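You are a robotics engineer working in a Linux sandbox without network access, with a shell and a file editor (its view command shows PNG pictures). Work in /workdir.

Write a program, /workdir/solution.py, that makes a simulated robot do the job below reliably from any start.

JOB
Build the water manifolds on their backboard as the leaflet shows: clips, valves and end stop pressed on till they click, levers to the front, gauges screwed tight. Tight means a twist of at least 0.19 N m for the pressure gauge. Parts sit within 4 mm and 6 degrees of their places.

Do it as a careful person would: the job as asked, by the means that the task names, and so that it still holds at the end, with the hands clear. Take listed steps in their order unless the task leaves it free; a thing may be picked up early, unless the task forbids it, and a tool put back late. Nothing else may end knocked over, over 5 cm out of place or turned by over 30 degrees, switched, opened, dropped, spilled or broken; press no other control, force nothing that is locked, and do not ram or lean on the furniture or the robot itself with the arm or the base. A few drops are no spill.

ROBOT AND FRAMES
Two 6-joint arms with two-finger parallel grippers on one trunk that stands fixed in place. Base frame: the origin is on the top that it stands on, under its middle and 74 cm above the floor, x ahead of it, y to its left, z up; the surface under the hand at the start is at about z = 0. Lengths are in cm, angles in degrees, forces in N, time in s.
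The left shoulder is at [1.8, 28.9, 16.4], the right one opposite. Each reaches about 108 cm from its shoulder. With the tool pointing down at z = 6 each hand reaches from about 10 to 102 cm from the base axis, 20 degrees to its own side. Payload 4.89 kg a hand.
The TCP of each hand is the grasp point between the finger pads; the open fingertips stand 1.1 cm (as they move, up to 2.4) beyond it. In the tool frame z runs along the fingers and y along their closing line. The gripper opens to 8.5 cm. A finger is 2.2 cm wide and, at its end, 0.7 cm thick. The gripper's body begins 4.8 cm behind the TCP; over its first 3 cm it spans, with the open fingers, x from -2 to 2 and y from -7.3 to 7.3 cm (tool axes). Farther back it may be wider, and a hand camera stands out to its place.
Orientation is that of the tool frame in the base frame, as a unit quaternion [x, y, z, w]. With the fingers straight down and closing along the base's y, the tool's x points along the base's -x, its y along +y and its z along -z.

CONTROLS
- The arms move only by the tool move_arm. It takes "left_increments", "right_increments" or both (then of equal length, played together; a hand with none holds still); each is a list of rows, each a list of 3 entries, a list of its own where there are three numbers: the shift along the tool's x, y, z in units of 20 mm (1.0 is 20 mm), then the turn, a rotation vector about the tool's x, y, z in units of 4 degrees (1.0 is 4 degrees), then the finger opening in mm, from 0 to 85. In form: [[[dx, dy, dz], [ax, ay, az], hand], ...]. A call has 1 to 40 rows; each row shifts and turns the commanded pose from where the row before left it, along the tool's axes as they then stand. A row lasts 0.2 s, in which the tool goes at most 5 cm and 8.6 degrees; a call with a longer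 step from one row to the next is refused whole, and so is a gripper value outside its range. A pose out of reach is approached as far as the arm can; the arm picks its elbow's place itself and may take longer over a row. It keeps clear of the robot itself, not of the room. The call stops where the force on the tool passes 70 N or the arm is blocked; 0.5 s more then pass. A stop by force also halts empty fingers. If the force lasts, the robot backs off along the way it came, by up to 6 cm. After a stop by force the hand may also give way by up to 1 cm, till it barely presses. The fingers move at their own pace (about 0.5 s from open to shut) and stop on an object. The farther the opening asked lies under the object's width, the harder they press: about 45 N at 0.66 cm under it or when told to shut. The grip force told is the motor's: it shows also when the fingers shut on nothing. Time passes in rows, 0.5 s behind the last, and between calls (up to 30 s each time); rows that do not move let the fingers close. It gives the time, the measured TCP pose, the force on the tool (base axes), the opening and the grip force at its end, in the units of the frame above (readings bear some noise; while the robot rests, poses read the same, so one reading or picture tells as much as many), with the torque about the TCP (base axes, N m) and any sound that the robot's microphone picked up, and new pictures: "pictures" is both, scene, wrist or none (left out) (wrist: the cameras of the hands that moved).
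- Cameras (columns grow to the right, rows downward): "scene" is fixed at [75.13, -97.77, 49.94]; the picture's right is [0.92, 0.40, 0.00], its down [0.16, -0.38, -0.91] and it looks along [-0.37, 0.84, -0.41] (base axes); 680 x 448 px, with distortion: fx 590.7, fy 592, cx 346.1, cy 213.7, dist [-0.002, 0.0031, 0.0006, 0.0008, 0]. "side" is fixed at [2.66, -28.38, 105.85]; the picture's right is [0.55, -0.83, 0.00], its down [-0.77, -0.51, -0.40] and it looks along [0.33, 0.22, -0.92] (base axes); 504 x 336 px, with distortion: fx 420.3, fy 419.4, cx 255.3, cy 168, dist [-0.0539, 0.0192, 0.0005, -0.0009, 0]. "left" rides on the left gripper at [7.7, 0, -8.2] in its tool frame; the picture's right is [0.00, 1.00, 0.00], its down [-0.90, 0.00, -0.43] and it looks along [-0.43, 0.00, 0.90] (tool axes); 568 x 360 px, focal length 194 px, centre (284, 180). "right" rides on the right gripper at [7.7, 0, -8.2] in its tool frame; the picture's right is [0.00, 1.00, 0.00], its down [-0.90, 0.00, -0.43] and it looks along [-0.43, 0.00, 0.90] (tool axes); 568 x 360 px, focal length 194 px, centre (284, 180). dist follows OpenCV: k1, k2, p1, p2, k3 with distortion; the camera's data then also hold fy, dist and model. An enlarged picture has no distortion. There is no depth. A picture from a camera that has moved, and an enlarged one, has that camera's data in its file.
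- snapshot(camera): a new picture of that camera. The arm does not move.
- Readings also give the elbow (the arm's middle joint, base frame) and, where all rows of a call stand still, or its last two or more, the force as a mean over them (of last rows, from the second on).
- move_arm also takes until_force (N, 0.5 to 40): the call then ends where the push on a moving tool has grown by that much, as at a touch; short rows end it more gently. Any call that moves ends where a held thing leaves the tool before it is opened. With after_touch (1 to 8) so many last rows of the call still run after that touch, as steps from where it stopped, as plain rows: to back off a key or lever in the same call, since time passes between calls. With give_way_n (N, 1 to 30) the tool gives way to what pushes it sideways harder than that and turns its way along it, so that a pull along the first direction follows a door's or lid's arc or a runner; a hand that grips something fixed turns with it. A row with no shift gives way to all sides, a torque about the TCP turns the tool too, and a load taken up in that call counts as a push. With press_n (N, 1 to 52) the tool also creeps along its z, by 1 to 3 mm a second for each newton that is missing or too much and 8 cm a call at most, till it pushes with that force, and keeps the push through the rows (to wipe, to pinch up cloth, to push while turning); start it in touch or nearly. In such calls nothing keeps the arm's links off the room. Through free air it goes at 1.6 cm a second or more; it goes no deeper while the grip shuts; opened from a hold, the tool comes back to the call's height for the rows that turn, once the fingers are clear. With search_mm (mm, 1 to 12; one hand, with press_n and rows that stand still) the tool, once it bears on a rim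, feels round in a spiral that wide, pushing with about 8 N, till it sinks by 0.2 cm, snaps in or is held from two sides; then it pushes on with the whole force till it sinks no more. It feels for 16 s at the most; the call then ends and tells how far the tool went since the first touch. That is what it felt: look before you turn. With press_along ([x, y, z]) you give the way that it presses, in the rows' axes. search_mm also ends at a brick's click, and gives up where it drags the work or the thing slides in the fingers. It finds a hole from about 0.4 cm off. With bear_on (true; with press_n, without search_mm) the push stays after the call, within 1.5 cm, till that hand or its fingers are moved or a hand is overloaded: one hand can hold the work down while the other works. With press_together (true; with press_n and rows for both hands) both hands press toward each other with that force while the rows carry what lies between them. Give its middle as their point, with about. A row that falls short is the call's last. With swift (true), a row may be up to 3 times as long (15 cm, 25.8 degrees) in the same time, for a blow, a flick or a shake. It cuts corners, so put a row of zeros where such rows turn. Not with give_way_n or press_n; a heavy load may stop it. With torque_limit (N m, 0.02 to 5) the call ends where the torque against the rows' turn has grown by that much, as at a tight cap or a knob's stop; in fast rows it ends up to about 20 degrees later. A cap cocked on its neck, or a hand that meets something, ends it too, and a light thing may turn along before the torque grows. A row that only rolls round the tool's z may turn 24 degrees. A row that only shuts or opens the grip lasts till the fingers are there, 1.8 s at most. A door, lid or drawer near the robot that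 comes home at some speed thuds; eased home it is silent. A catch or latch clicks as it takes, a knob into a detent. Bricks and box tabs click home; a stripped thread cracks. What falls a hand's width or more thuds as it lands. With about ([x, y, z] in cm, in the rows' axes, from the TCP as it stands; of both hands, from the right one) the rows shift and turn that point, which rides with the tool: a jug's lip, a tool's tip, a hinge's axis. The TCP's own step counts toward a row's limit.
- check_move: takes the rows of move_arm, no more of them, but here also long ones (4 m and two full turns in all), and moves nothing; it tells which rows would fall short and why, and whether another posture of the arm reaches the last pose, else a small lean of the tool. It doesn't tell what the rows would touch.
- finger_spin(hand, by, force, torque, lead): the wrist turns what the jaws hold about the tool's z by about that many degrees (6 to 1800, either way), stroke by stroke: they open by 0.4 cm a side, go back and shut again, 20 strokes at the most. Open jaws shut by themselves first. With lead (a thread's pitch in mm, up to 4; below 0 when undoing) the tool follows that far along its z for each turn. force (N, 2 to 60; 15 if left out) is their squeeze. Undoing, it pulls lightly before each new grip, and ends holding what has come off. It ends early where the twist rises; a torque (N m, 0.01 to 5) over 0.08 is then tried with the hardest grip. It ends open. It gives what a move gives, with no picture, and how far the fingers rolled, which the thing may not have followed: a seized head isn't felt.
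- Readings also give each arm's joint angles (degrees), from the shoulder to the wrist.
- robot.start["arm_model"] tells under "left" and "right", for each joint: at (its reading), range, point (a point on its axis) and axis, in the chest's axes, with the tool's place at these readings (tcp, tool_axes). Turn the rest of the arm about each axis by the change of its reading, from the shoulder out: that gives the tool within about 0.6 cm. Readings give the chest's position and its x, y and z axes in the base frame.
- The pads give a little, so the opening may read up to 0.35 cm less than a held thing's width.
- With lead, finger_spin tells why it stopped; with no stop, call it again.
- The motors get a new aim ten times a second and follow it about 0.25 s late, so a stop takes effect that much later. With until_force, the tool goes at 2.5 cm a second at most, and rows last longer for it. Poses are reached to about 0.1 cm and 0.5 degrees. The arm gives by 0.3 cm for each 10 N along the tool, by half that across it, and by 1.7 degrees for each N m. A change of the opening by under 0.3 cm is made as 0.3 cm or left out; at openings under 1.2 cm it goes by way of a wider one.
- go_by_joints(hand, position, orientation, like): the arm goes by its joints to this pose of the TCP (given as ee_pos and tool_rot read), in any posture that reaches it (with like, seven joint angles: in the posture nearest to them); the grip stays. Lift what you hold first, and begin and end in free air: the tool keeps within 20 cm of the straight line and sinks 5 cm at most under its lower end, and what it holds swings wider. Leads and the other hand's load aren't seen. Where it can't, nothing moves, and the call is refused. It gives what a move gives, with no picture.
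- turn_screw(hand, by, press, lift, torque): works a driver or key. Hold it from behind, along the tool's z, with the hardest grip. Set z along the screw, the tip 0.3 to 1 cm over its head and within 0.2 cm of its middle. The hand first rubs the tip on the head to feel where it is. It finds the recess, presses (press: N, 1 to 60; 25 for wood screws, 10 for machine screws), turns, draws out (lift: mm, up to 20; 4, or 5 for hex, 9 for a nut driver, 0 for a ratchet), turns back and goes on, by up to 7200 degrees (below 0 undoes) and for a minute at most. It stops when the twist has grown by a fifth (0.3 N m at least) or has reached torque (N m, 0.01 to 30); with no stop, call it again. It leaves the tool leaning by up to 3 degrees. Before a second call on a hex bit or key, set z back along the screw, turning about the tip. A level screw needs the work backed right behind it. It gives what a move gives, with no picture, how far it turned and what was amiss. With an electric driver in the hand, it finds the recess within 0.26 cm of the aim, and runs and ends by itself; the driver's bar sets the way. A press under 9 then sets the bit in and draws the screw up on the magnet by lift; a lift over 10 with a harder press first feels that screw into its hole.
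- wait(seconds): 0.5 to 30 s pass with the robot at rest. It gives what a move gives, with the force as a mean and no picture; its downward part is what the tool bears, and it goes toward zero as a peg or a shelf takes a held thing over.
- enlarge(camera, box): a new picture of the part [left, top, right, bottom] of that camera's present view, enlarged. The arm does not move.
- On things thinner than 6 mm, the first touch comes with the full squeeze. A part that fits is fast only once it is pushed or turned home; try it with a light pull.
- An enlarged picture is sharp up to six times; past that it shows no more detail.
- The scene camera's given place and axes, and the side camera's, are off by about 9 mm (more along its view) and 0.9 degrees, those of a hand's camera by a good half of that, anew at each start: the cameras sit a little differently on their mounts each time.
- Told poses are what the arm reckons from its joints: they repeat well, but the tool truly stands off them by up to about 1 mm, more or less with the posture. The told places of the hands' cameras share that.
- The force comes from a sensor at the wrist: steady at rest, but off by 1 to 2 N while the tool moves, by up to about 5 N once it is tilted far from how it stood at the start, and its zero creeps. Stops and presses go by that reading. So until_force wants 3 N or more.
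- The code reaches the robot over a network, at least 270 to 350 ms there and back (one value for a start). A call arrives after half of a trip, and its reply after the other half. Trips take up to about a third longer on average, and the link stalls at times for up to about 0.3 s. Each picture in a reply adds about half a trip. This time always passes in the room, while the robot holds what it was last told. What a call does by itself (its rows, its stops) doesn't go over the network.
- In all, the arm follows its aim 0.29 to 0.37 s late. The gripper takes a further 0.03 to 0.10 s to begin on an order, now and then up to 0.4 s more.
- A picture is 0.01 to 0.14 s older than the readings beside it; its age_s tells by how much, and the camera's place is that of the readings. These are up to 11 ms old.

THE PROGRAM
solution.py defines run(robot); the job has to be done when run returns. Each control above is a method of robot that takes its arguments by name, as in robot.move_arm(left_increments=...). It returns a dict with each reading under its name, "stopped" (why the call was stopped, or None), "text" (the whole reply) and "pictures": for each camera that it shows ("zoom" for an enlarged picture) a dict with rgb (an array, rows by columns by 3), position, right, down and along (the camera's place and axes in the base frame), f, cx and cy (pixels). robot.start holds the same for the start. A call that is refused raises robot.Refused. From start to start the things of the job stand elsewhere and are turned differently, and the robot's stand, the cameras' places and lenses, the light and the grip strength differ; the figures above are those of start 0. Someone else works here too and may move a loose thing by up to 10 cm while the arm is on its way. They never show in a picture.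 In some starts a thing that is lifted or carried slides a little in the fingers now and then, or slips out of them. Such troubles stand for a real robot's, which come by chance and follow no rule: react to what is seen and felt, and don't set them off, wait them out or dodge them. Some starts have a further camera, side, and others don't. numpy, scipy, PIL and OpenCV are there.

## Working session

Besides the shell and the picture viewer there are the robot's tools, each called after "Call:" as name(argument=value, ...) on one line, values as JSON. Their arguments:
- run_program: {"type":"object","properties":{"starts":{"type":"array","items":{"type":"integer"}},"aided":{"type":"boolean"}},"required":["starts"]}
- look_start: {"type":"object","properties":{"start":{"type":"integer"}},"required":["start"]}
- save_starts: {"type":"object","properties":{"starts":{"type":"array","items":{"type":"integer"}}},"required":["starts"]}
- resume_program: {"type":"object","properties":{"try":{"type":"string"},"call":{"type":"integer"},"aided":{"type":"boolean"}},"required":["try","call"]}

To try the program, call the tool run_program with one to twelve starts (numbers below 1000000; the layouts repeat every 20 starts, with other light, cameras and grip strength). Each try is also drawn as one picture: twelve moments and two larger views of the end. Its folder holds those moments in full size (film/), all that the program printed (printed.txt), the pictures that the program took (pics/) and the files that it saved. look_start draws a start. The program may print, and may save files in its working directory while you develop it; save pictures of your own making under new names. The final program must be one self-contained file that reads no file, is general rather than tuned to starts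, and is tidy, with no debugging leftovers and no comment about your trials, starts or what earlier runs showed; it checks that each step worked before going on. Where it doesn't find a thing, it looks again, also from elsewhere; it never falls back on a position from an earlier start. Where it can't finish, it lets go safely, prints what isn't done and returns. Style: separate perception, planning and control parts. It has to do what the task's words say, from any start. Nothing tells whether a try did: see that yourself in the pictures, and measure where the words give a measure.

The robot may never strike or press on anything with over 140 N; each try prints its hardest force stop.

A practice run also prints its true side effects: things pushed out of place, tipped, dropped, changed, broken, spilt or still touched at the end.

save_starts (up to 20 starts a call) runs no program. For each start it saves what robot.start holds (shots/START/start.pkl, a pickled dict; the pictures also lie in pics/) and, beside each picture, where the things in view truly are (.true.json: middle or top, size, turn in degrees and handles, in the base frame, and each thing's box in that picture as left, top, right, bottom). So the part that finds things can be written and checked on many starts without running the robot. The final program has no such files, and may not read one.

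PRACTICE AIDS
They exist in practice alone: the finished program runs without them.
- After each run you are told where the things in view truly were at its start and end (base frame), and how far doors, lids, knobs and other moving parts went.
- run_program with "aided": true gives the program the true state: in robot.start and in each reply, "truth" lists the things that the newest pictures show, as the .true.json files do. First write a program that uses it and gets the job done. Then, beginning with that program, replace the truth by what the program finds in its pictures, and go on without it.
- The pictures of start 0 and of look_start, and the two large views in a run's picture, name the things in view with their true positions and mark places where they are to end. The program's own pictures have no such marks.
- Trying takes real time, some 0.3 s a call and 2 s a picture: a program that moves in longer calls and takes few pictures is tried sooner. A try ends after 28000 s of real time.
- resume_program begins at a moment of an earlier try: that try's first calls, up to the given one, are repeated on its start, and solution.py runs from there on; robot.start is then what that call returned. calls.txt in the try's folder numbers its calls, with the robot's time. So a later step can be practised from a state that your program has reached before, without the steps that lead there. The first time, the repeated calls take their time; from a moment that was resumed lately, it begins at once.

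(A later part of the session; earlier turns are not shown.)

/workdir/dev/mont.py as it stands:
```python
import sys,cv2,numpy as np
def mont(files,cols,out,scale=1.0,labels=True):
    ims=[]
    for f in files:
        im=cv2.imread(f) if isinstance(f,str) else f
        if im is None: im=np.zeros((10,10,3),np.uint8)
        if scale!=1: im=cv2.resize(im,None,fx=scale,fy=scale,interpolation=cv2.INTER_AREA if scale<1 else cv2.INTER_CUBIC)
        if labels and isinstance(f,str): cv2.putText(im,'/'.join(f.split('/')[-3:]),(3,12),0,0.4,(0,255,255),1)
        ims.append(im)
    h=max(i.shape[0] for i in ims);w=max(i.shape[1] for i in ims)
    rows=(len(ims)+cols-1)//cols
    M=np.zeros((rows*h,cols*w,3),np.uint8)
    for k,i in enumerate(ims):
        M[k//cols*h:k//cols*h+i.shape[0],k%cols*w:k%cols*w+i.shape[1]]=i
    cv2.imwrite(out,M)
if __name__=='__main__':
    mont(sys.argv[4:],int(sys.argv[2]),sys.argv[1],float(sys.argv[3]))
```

View /workdir/v/a.png

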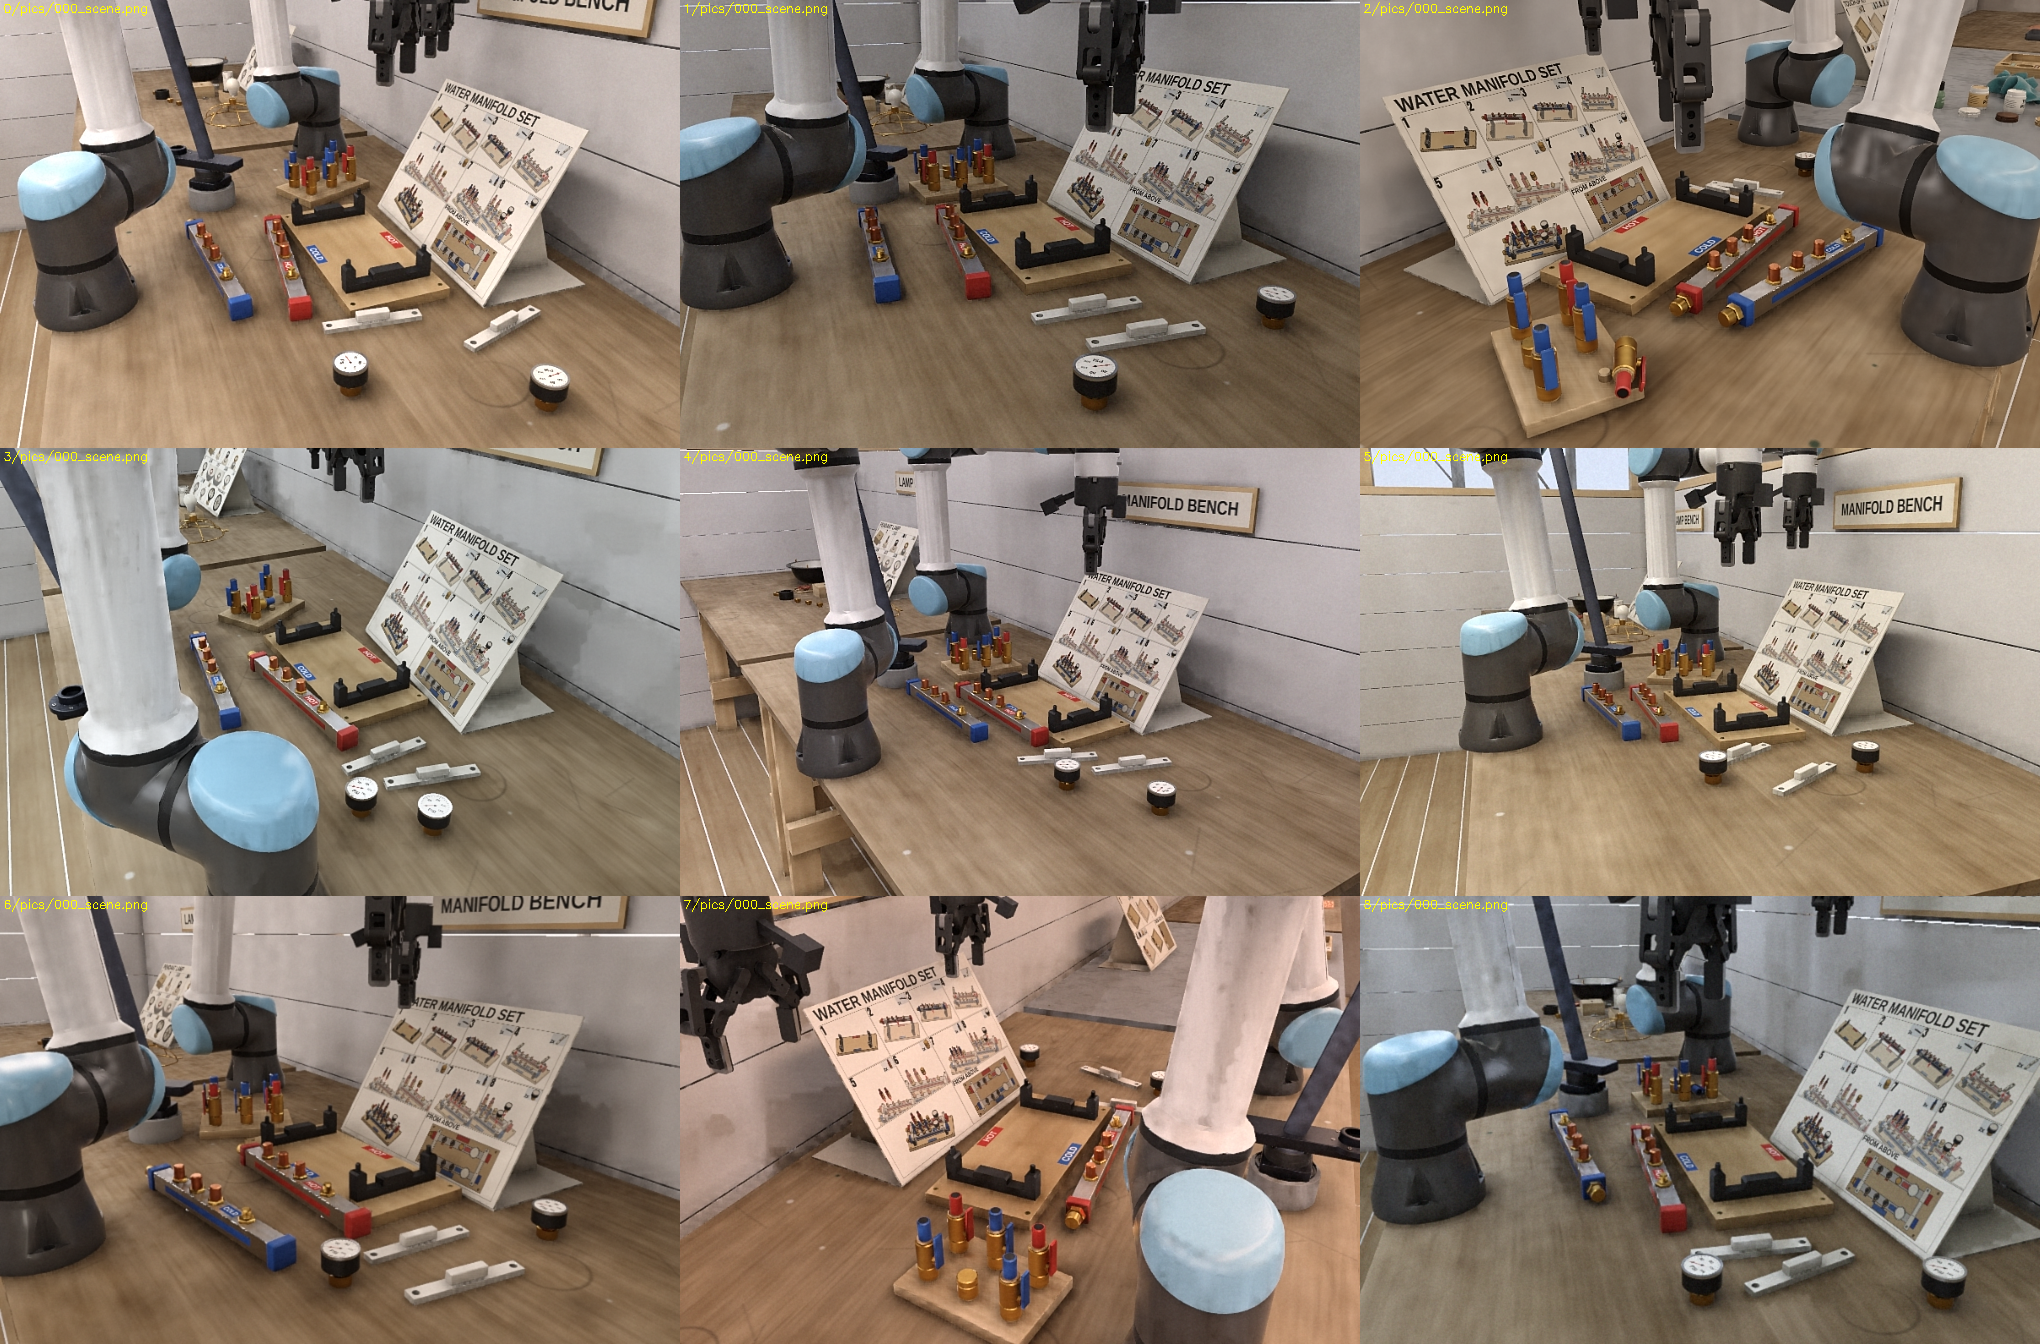

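View /workdir/v/b.png

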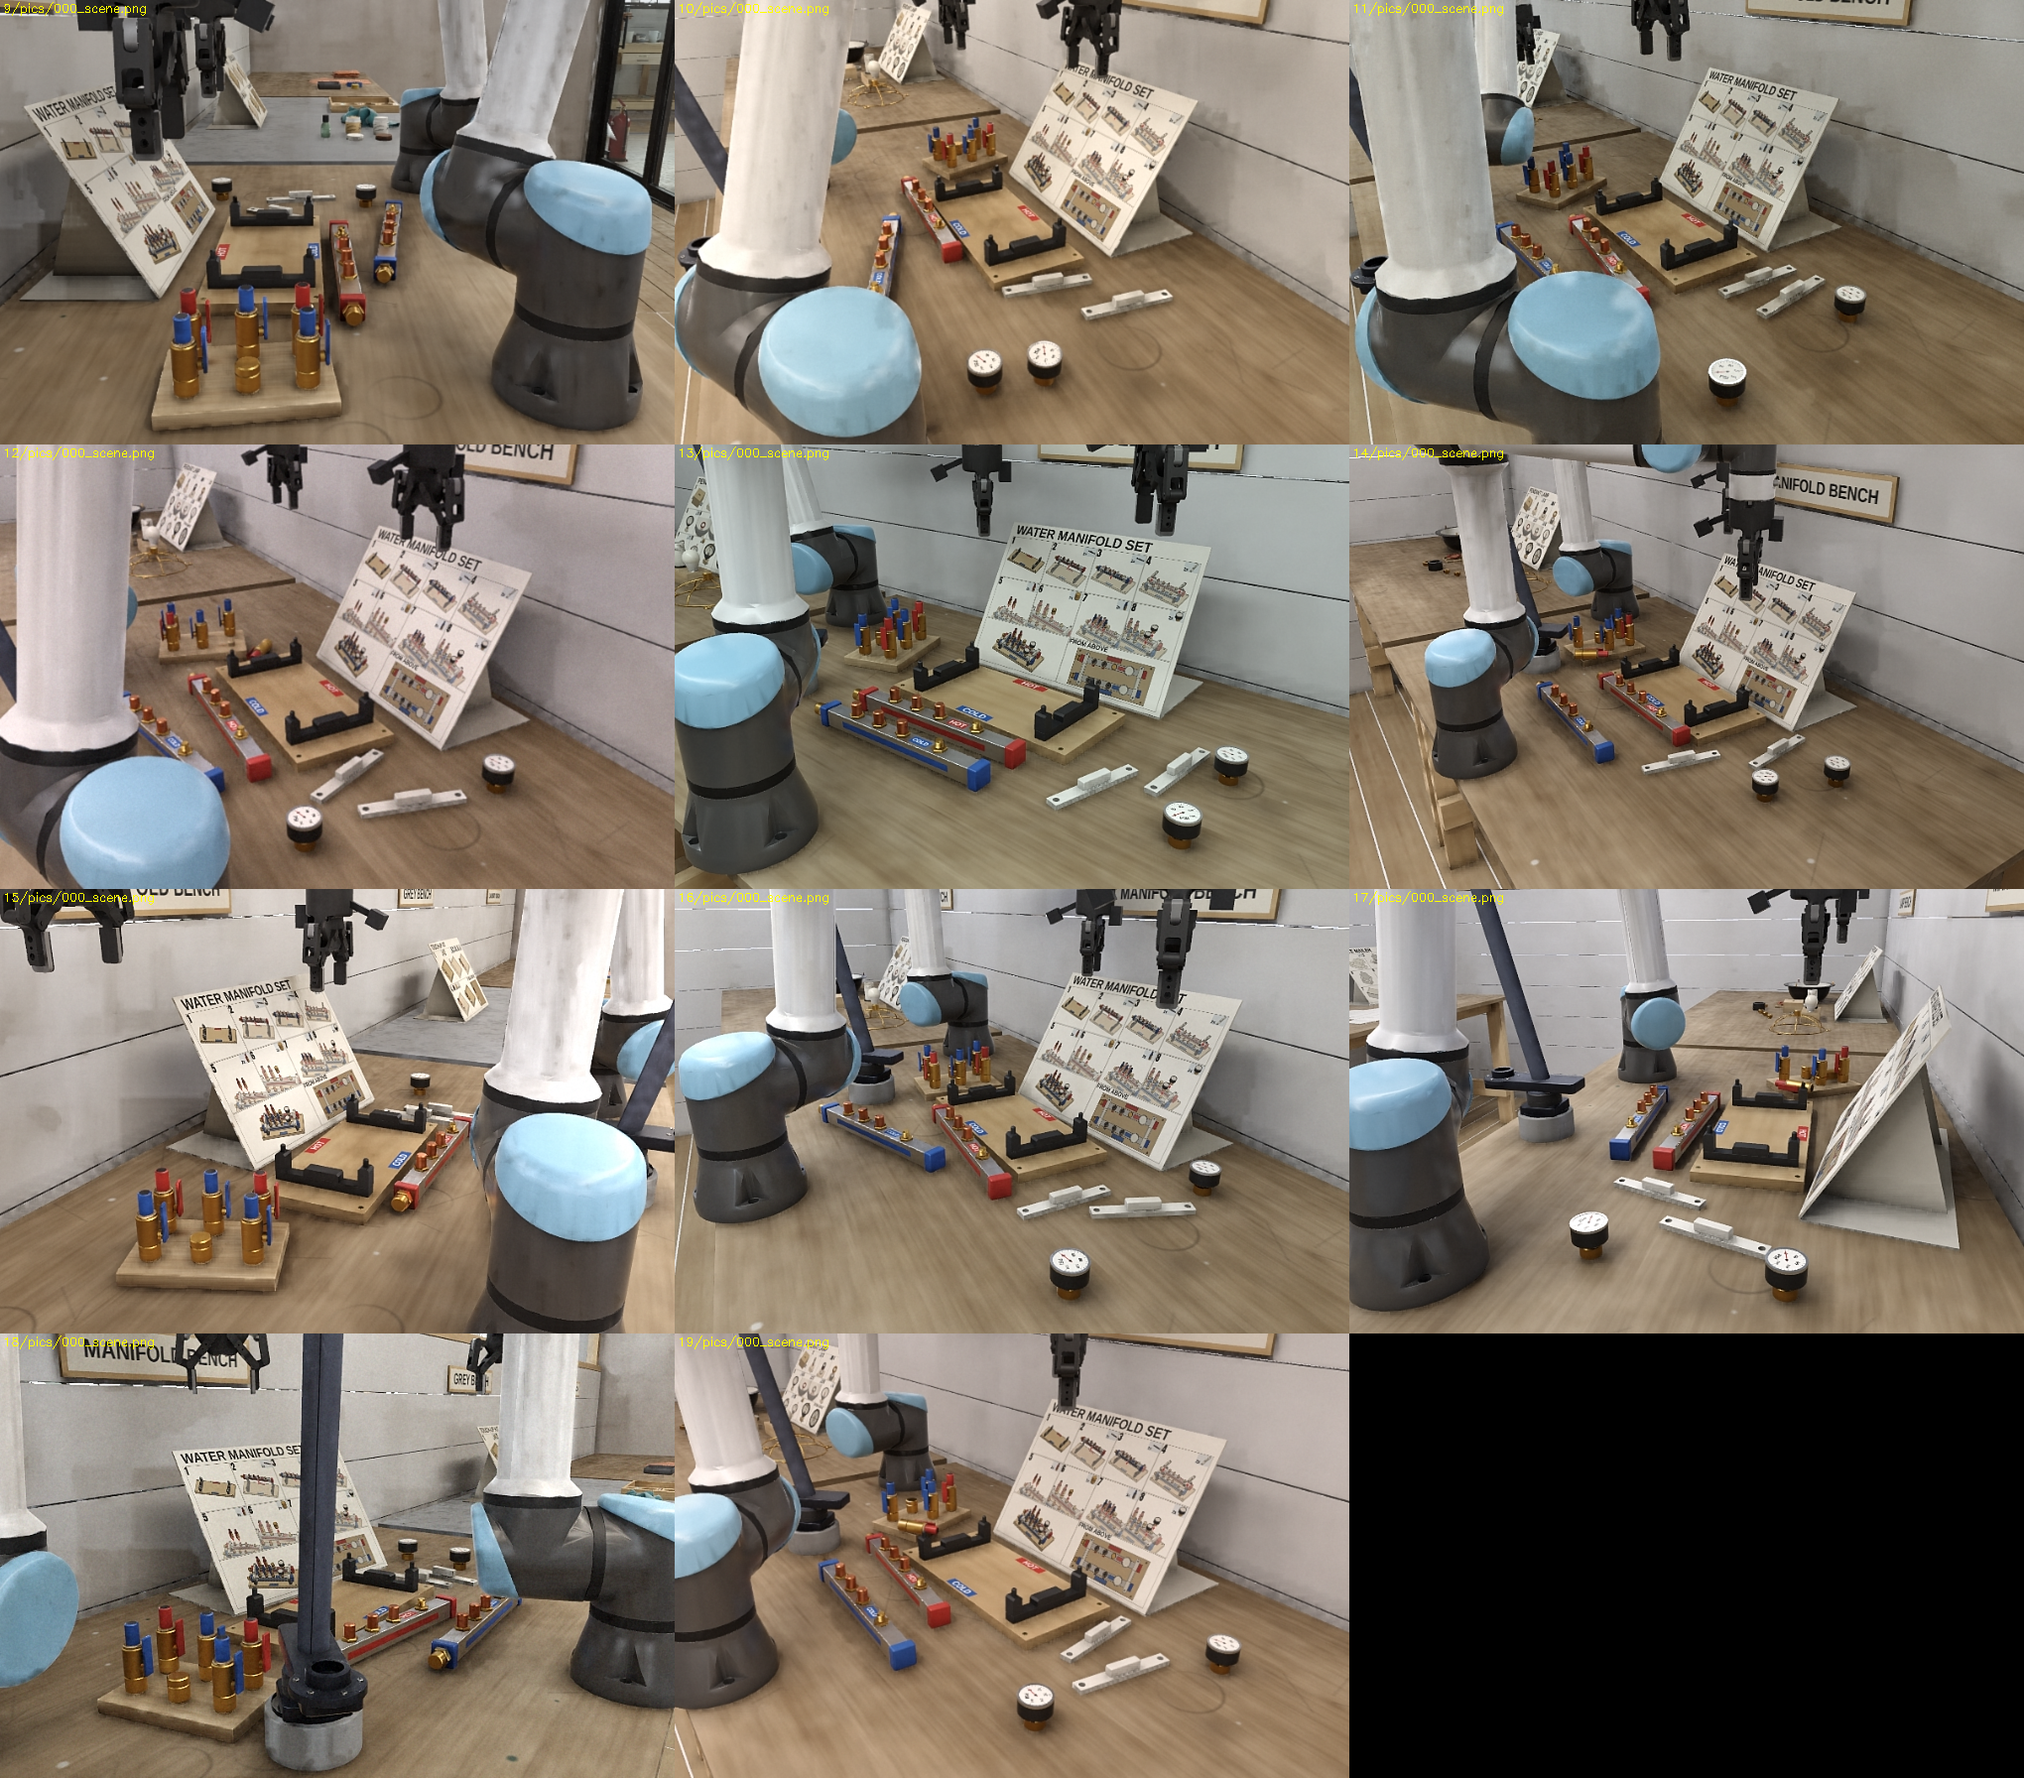

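```bash
cd /workdir; python3 dev/mont.py v/a.png 4 1 shots/{0,1,2,3,4,5,6,7,8,9,10,11,12,13,14,15,16,17,18,19}/pics/000_side.png
cat > solution.py <<'E'
import numpy as np
def run(robot):
    print([m for m in dir(robot) if not m.startswith('_')])
    r=robot.enlarge(camera='side',box=[175,25,360,160])
    print(r['text']); print({k:(v if k!='rgb' else v.shape) for k,v in r['pictures']['zoom'].items()})
    for b in ([175,25,270,100],[265,25,360,100],[175,90,270,160],[265,90,360,160],[190,135,360,235],[105,140,195,235]):
        r=robot.enlarge(camera='side',box=b)
        print({k:(v if k!='rgb' else v.shape) for k,v in r['pictures']['zoom'].items()})
    print(robot.start.get('truth'))
E
```

```text
(no output)
```

View /workdir/v/a.png

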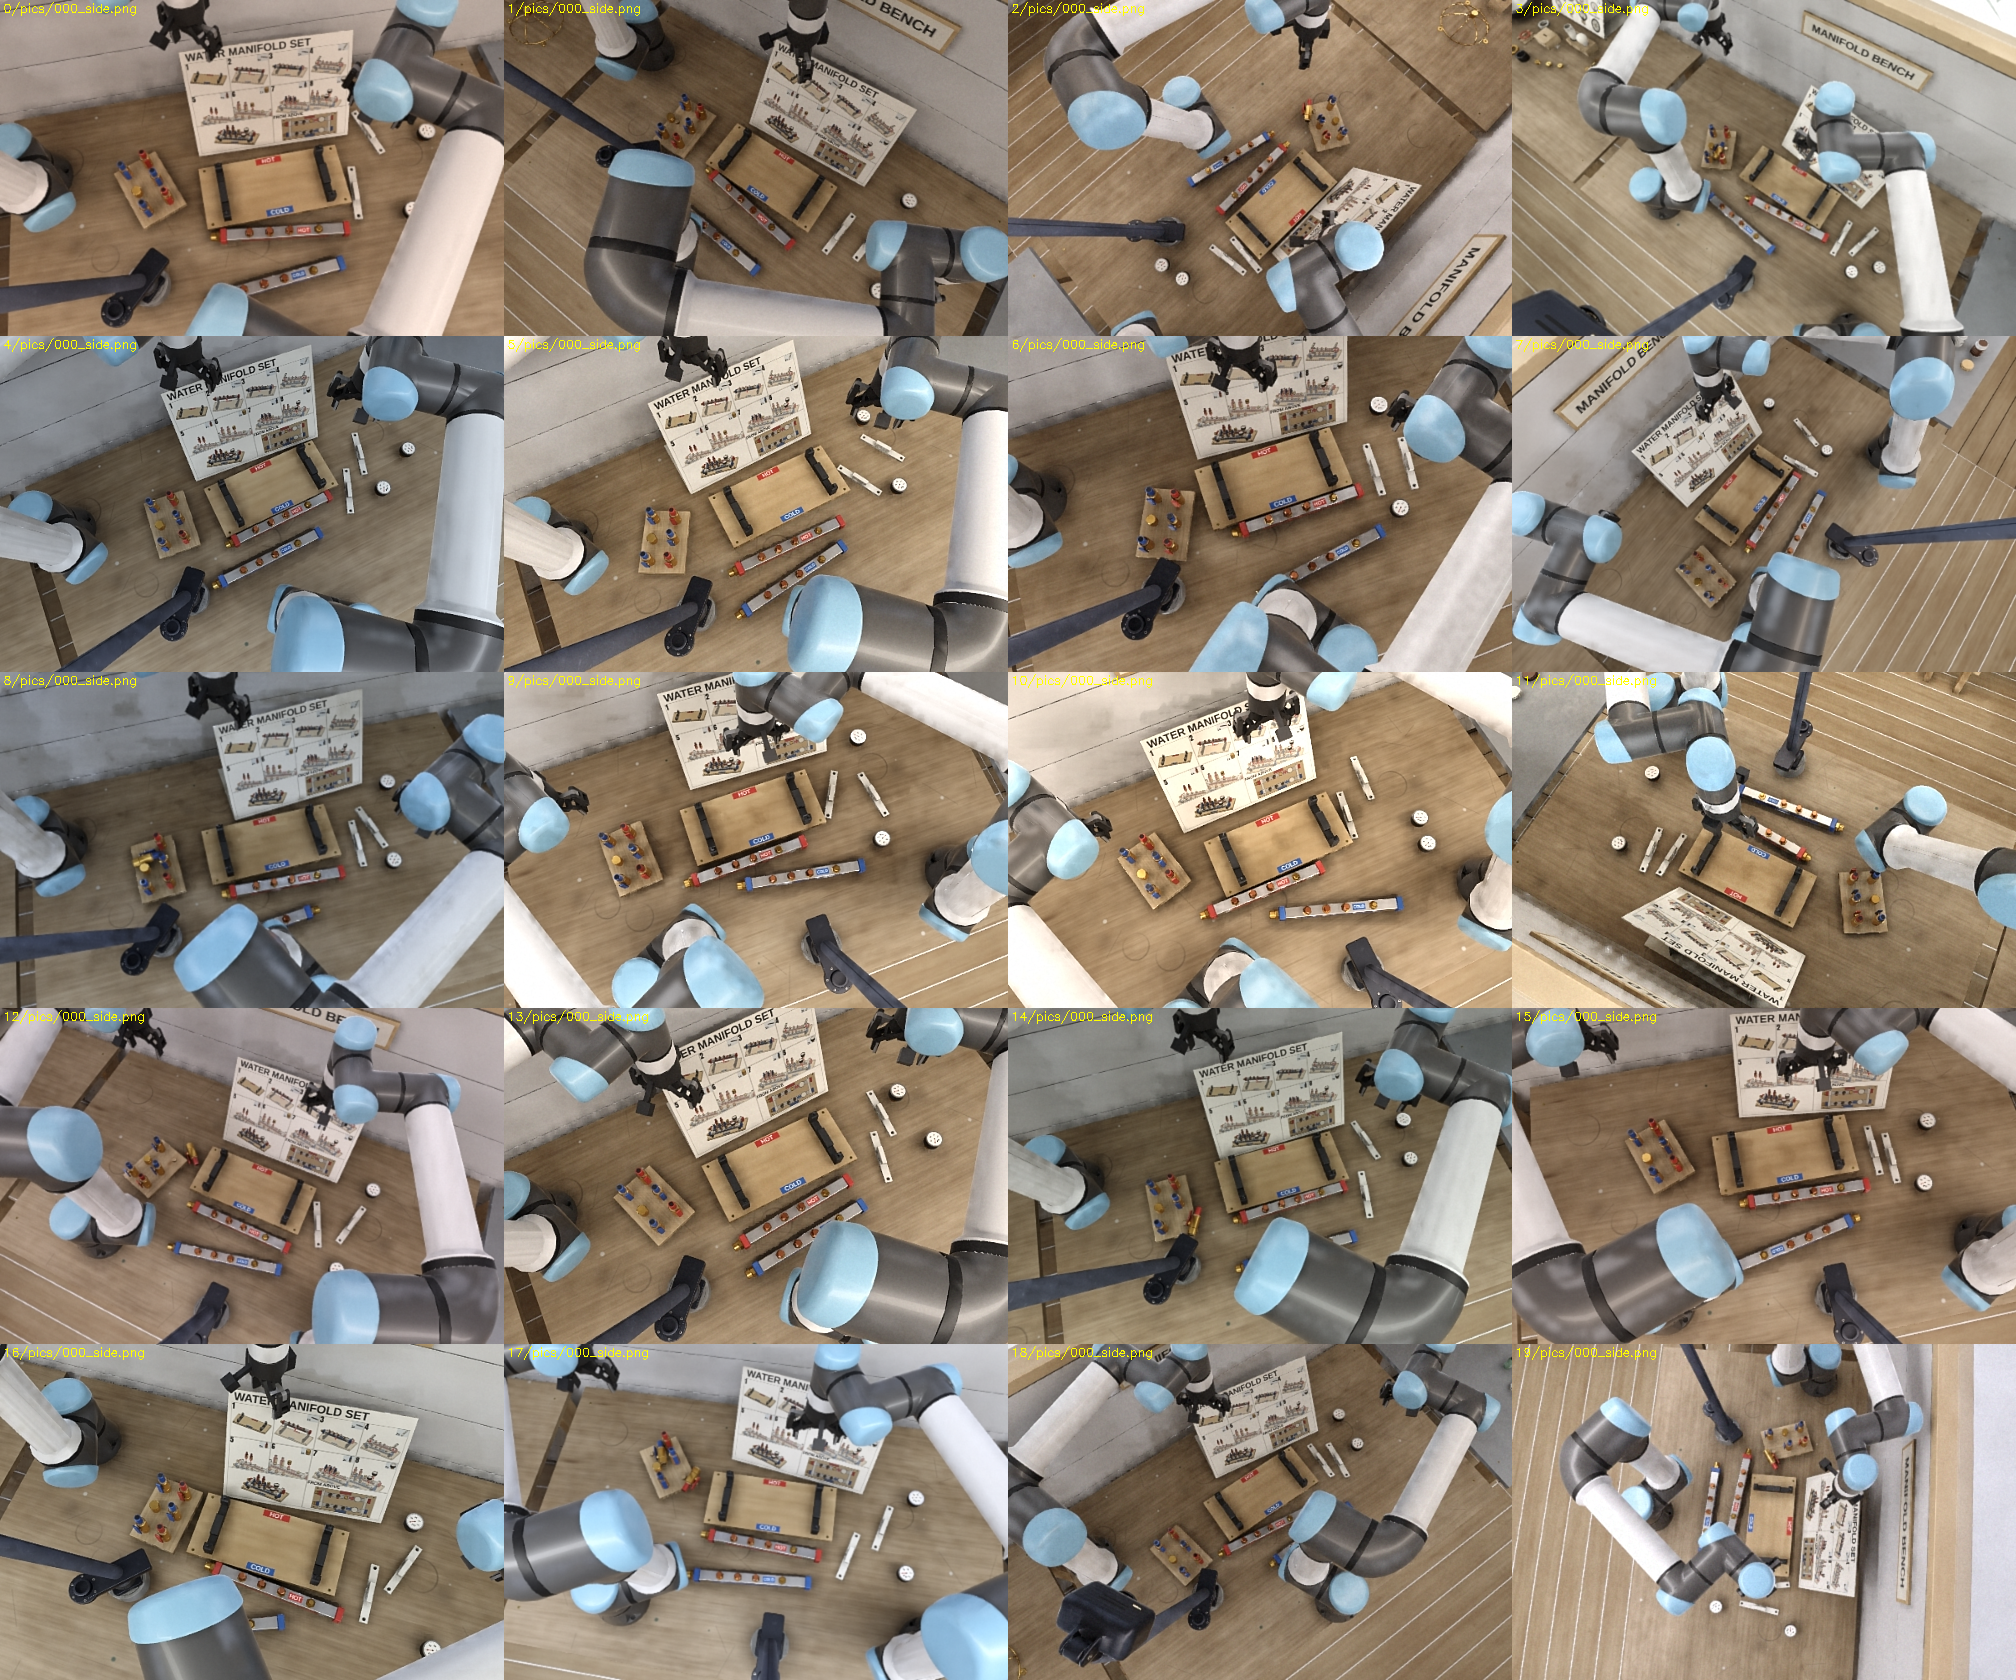

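Call:
run_program(starts=[0], aided=true)

```text
start 0: the program ran to its end; ended at 3 s after 7 calls; force stops 0; side effects: none; picture: runs/002_start0/film.png
truly, at the start (base frame, cm): hot manifold middle [28.6, -19.3, 2.8], turned -53.0 degrees; cold manifold middle [17.7, -24.8, 2.8], turned -41.0 degrees; saddle clip middle [49.2, -29.8, 1.1], turned -53.0 degrees; saddle clip middle [67.3, -24.0, 1.1], turned -29.0 degrees; ball valve middle [14.1, 11.2, 6.0], turned -24.0 degrees; ball valve middle [22.0, 14.3, 6.0], turned -24.0 degrees; ball valve middle [18.9, 22.2, 6.0], turned -24.0 degrees; ball valve middle [19.6, 8.8, 6.0], turned -24.0 degrees; ball valve middle [24.4, 19.8, 6.0], turned -24.0 degrees; end stop middle [16.7, 17.1, 3.3], turned -24.0 degrees; pressure gauge middle [52.0, -44.4, 2.1], turned -71.0 degrees; pressure gauge middle [74.7, -37.7, 2.1], turned -164.0 degrees; manifold leaflet middle [56.1, 2.2, 13.3], turned -47.0 degrees; valve block middle [19.4, 15.9, 1.4], turned -24.0 degrees
truly, at the end (base frame, cm): hot manifold middle [28.6, -19.3, 2.8], turned -53.0 degrees; cold manifold middle [17.7, -24.8, 2.8], turned -41.0 degrees; saddle clip middle [49.2, -29.8, 1.1], turned -53.0 degrees; saddle clip middle [67.3, -24.0, 1.1], turned -29.0 degrees; ball valve middle [14.1, 11.2, 6.0], turned -24.0 degrees; ball valve middle [22.0, 14.3, 6.0], turned -24.0 degrees; ball valve middle [18.9, 22.2, 6.0], turned -24.0 degrees; ball valve middle [19.6, 8.8, 6.0], turned -24.0 degrees; ball valve middle [24.4, 19.8, 6.0], turned -24.0 degrees; end stop middle [16.7, 17.1, 3.3], turned -24.0 degrees; pressure gauge middle [52.0, -44.4, 2.1], turned -71.0 degrees; pressure gauge middle [74.7,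 -37.7, 2.1], turned -164.0 degrees; manifold leaflet middle [56.1, 2.2, 13.3], turned -47.0 degrees; valve block middle [19.4, 15.9, 1.4], turned -24.0 degrees
5073, -0.3956]), 'along': array([ 0.3298,  0.2185, -0.9184]), 'f': 1973.8, 'cx': -18.2, 'cy': 369.1, 'age_s': 0.103, 'rgb': (332, 504, 3)}
{'position': array([  2.66, -28.38, 105.85]), 'right': array([ 0.5524, -0.8336,  0.    ]), 'down': array([-0.7656, -0.5073, -0.3956]), 'along': array([ 0.3298,  0.2185, -0.9184]), 'f': 1241.6, 'cx': 193.1, 'cy': 115.2, 'age_s': 0.076, 'rgb': (332, 504, 3)}
{'position': array([  2.66, -28.38, 105.85]), 'right': array([ 0.5524, -0.8336,  0.    ]), 'down': array([-0.7656, -0.5073, -0.3956]), 'along': array([ 0.3298,  0.2185, -0.9184]), 'f': 1455.1, 'cx': 618.3, 'cy': 97.7, 'age_s': 0.049, 'rgb': (332, 504, 3)}
[{'name': 'hot manifold', 'centre': [28.6, -19.3, 2.8], 'size': [35.0, 3.4, 5.5], 'yaw': -53.0, 'tilt': 0, 'foot_top_z': [0.0, 5.5]}, {'name': 'cold manifold', 'centre': [17.7, -24.8, 2.8], 'size': [35.0, 3.4, 5.5], 'yaw': -41.0, 'tilt': 0, 'foot_top_z': [0.0, 5.5]}, {'name': 'saddle clip', 'centre': [49.2, -29.8, 1.1], 'size': [2.0, 14.8, 2.2], 'yaw': -53.0, 'tilt': 0, 'foot_top_z': [0.0, 2.2]}, {'name': 'saddle clip', 'centre': [67.3, -24.0, 1.1], 'size': [2.0, 14.8, 2.2], 'yaw': -29.0, 'tilt': 0, 'foot_top_z': [0.0, 2.2]}, {'name': 'ball valve', 'centre': [14.1, 11.2, 6.0], 'size': [2.5, 3.4, 8.4], 'yaw': -24.0, 'tilt': 0, 'foot_top_z': [1.8, 10.2]}, {'name': 'ball valve', 'centre': [22.0, 14.3, 6.0], 'size': [2.5, 3.4, 8.4], 'yaw': -24.0, 'tilt': 0, 'foot_top_z': [1.8, 10.2]}, {'name': 'ball valve', 'centre': [18.9, 22.2, 6.0], 'size': [2.5, 3.4, 8.4], 'yaw': -24.0, 'tilt': 0, 'foot_top_z': [1.8, 10.2]}, {'name': 'ball valve', 'centre': [19.6, 8.8, 6.0], 'size': [2.5, 3.4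, 8.4], 'yaw': -24.0, 'tilt': 0, 'foot_top_z': [1.8, 10.2]}, {'name': 'ball valve', 'centre': [24.4, 19.8, 6.0], 'size': [2.5, 3.4, 8.4], 'yaw': -24.0, 'tilt': 0, 'foot_top_z': [1.8, 10.2]}, {'name': 'end stop', 'centre': [16.7, 17.1, 3.3], 'size': [2.5, 2.5, 3.0], 'yaw': -24.0, 'tilt': 0, 'foot_top_z': [1.8, 4.8]}, {'name': 'pressure gauge', 'centre': [52.0, -44.4, 2.1], 'size': [4.2, 4.2, 4.2], 'yaw': -71.0, 'tilt': 0, 'foot_top_z': [0.0, 4.2]}, {'name': 'pressure gauge', 'centre': [74.7, -37.7, 2.1], 'size': [4.2, 4.2, 4.2], 'yaw': -164.0, 'tilt': 0, 'foot_top_z': [0.0, 4.2]}, {'name': 'manifold leaflet', 'centre': [56.1, 2.2, 13.3], 'size': [42.0, 19.3, 26.5], 'yaw': -47.0, 'tilt': 0, 'foot_top_z': [0.0, 26.5]}, {'name': 'valve block', 'centre': [19.4, 15.9, 1.4], 'size': [12.5, 18.0, 2.8], 'yaw': -24.0, 'tilt': 0, 'foot_top_z': [0.0, 2.8]}]
```

```bash
cd /workdir; ls runs/002_start0 runs/002_start0/*; cat runs/002_start0/calls.txt; head -c 2500 runs/002_start0/printed.txt; python3 dev/mont.py v/a.png 2 1.5 runs/002_start0/pics/00[2-7]_zoom.png
```

```text
runs/002_start0/calls.txt
runs/002_start0/film.png
runs/002_start0/printed.txt
runs/002_start0/solution.py

runs/002_start0:
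calls.txt
film
film.png
pics
printed.txt
solution.py

runs/002_start0/film:
00_0s.png
01_0s.png
02_0s.png
03_0s.png
04_0s.png
05_0s.png
06_3s.png
07_3s.png
08_3s.png
09_3s.png
10_3s.png
11_3s.png

runs/002_start0/pics:
000_left.json
000_left.png
000_right.json
000_right.png
000_scene.json
000_scene.png
000_side.json
000_side.png
001_zoom.json
001_zoom.png
002_zoom.json
002_zoom.png
003_zoom.json
003_zoom.png
004_zoom.json
004_zoom.png
005_zoom.json
005_zoom.png
006_zoom.json
006_zoom.png
007_zoom.json
007_zoom.png
1 0.2 s enlarge
2 0.6 s enlarge
3 1.1 s enlarge
4 1.5 s enlarge
5 2.0 s enlarge
6 2.5 s enlarge
7 2.9 s enlarge
['Refused', 'start']
2.43 times; it has an f, cx and cy of its own
{'position': array([  2.66, -28.38, 105.85]), 'right': array([ 0.5524, -0.8336,  0.    ]), 'down': array([-0.7656, -0.5073, -0.3956]), 'along': array([ 0.3298,  0.2185, -0.9184]), 'f': 1019.3, 'cx': 221.7, 'cy': 351.0, 'age_s': 0.076, 'rgb': (332, 504, 3)}
{'position': array([  2.66, -28.38, 105.85]), 'right': array([ 0.5524, -0.8336,  0.    ]), 'down': array([-0.7656, -0.5073, -0.3956]), 'along': array([ 0.3298,  0.2185, -0.9184]), 'f': 1829.6, 'cx': 395.5, 'cy': 628.6, 'age_s': 0.058, 'rgb': (332, 504, 3)}
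{'position': array([  2.66, -28.38, 105.85]), 'right': array([ 0.5524, -0.8336,  0.    ]), 'down': array([-0.7656, -0.5073, -0.3956]), 'along': array([ 0.3298,  0.2185, -0.9184]), 'f': 1821.7, 'cx': 1.6, 'cy': 627.3, 'age_s': 0.098, 'rgb': (332, 504, 3)}
{'position': array([  2.66, -28.38, 105.85]), 'right': array([ 0.5524, -0.8336,  0.    ]), 'down': array([-0.7656, -0.5073, -0.3956]), 'along': array([ 0.3298,  0.2185, -0.9184]), 'f': 1978.4, 'cx': 406.8, 'cy': 369.2, 'age_s': 0.07, 'rgb': (332, 504, 3)}
{'position': array([  2.66, -28.38, 105.85]), 'right': array([ 0.5524, -0.8336,  0.    ]), 'down': array([-0.7656, -0.5073, -0.3956]), 'along': array([ 0.3298,  0.2185, -0.9184]), 'f': 1973.8, 'cx': -18.2, 'cy': 369.1, 'age_s': 0.103, 'rgb': (332, 504, 3)}
{'position': array([  2.66, -28.38, 105.85]), 'right': array([ 0.5524, -0.8336,  0.    ]), 'down': array([-0.7656, -0.5073, -0.3956]), 'along': array([ 0.3298,  0.2185, -0.9184]), 'f': 1241.6, 'cx': 193.1, 'cy': 115.2, 'age_s': 0.076, 'rgb': (332, 504, 3)}
{'position': array([  2.66, -28.38, 105.85]), 'right': array([ 0.5524, -0.8336,  0.    ]), 'down': array([-0.7656, -0.5073, -0.3956]), 'along': array([ 0.3298,  0.2185, -0.9184]), 'f': 1455.1, 'cx': 618.3, 'cy': 97.7, 'age_s': 0.049, 'rgb': (332, 504, 3)}
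[{'name': 'hot manifold', 'centre': [28.6, -19.3, 2.8], 'size': [35.0, 3.4, 5.5], 'yaw': -53.0, 'tilt': 0, 'foot_top_z': [0.0, 5.5]}, {'name': 'cold manifold', 'centre': [17.7, -24.8, 2.8], 'size': [35.0, 3.4, 5.5], 'yaw': -41.0, 'tilt': 0, 'foot_top_z': [0.0, 5.5]}, {'name': 'saddle clip', 'centre': [49.2, -29.8, 1.1], 'size': [2.0, 14.8, 2.2], 'yaw': -53.0, 'tilt': 0, 'foot_top_z': [0.0, 2.2]}, {'name': 'saddle clip', 'centre': [67.3, -24.0, 1.1], 'size': [2.0, 14.8, 2.2], 'yaw': -29.0, 'tilt': 0, 'foot_top_z': [0.0, 2.2]}, {'name': 'ball valve', 'centre': [14.1, 11.2, 6.0], 'size': [2.5, 3.4, 8.4], 'yaw': -24.0, 'tilt': 0, 'foo
```

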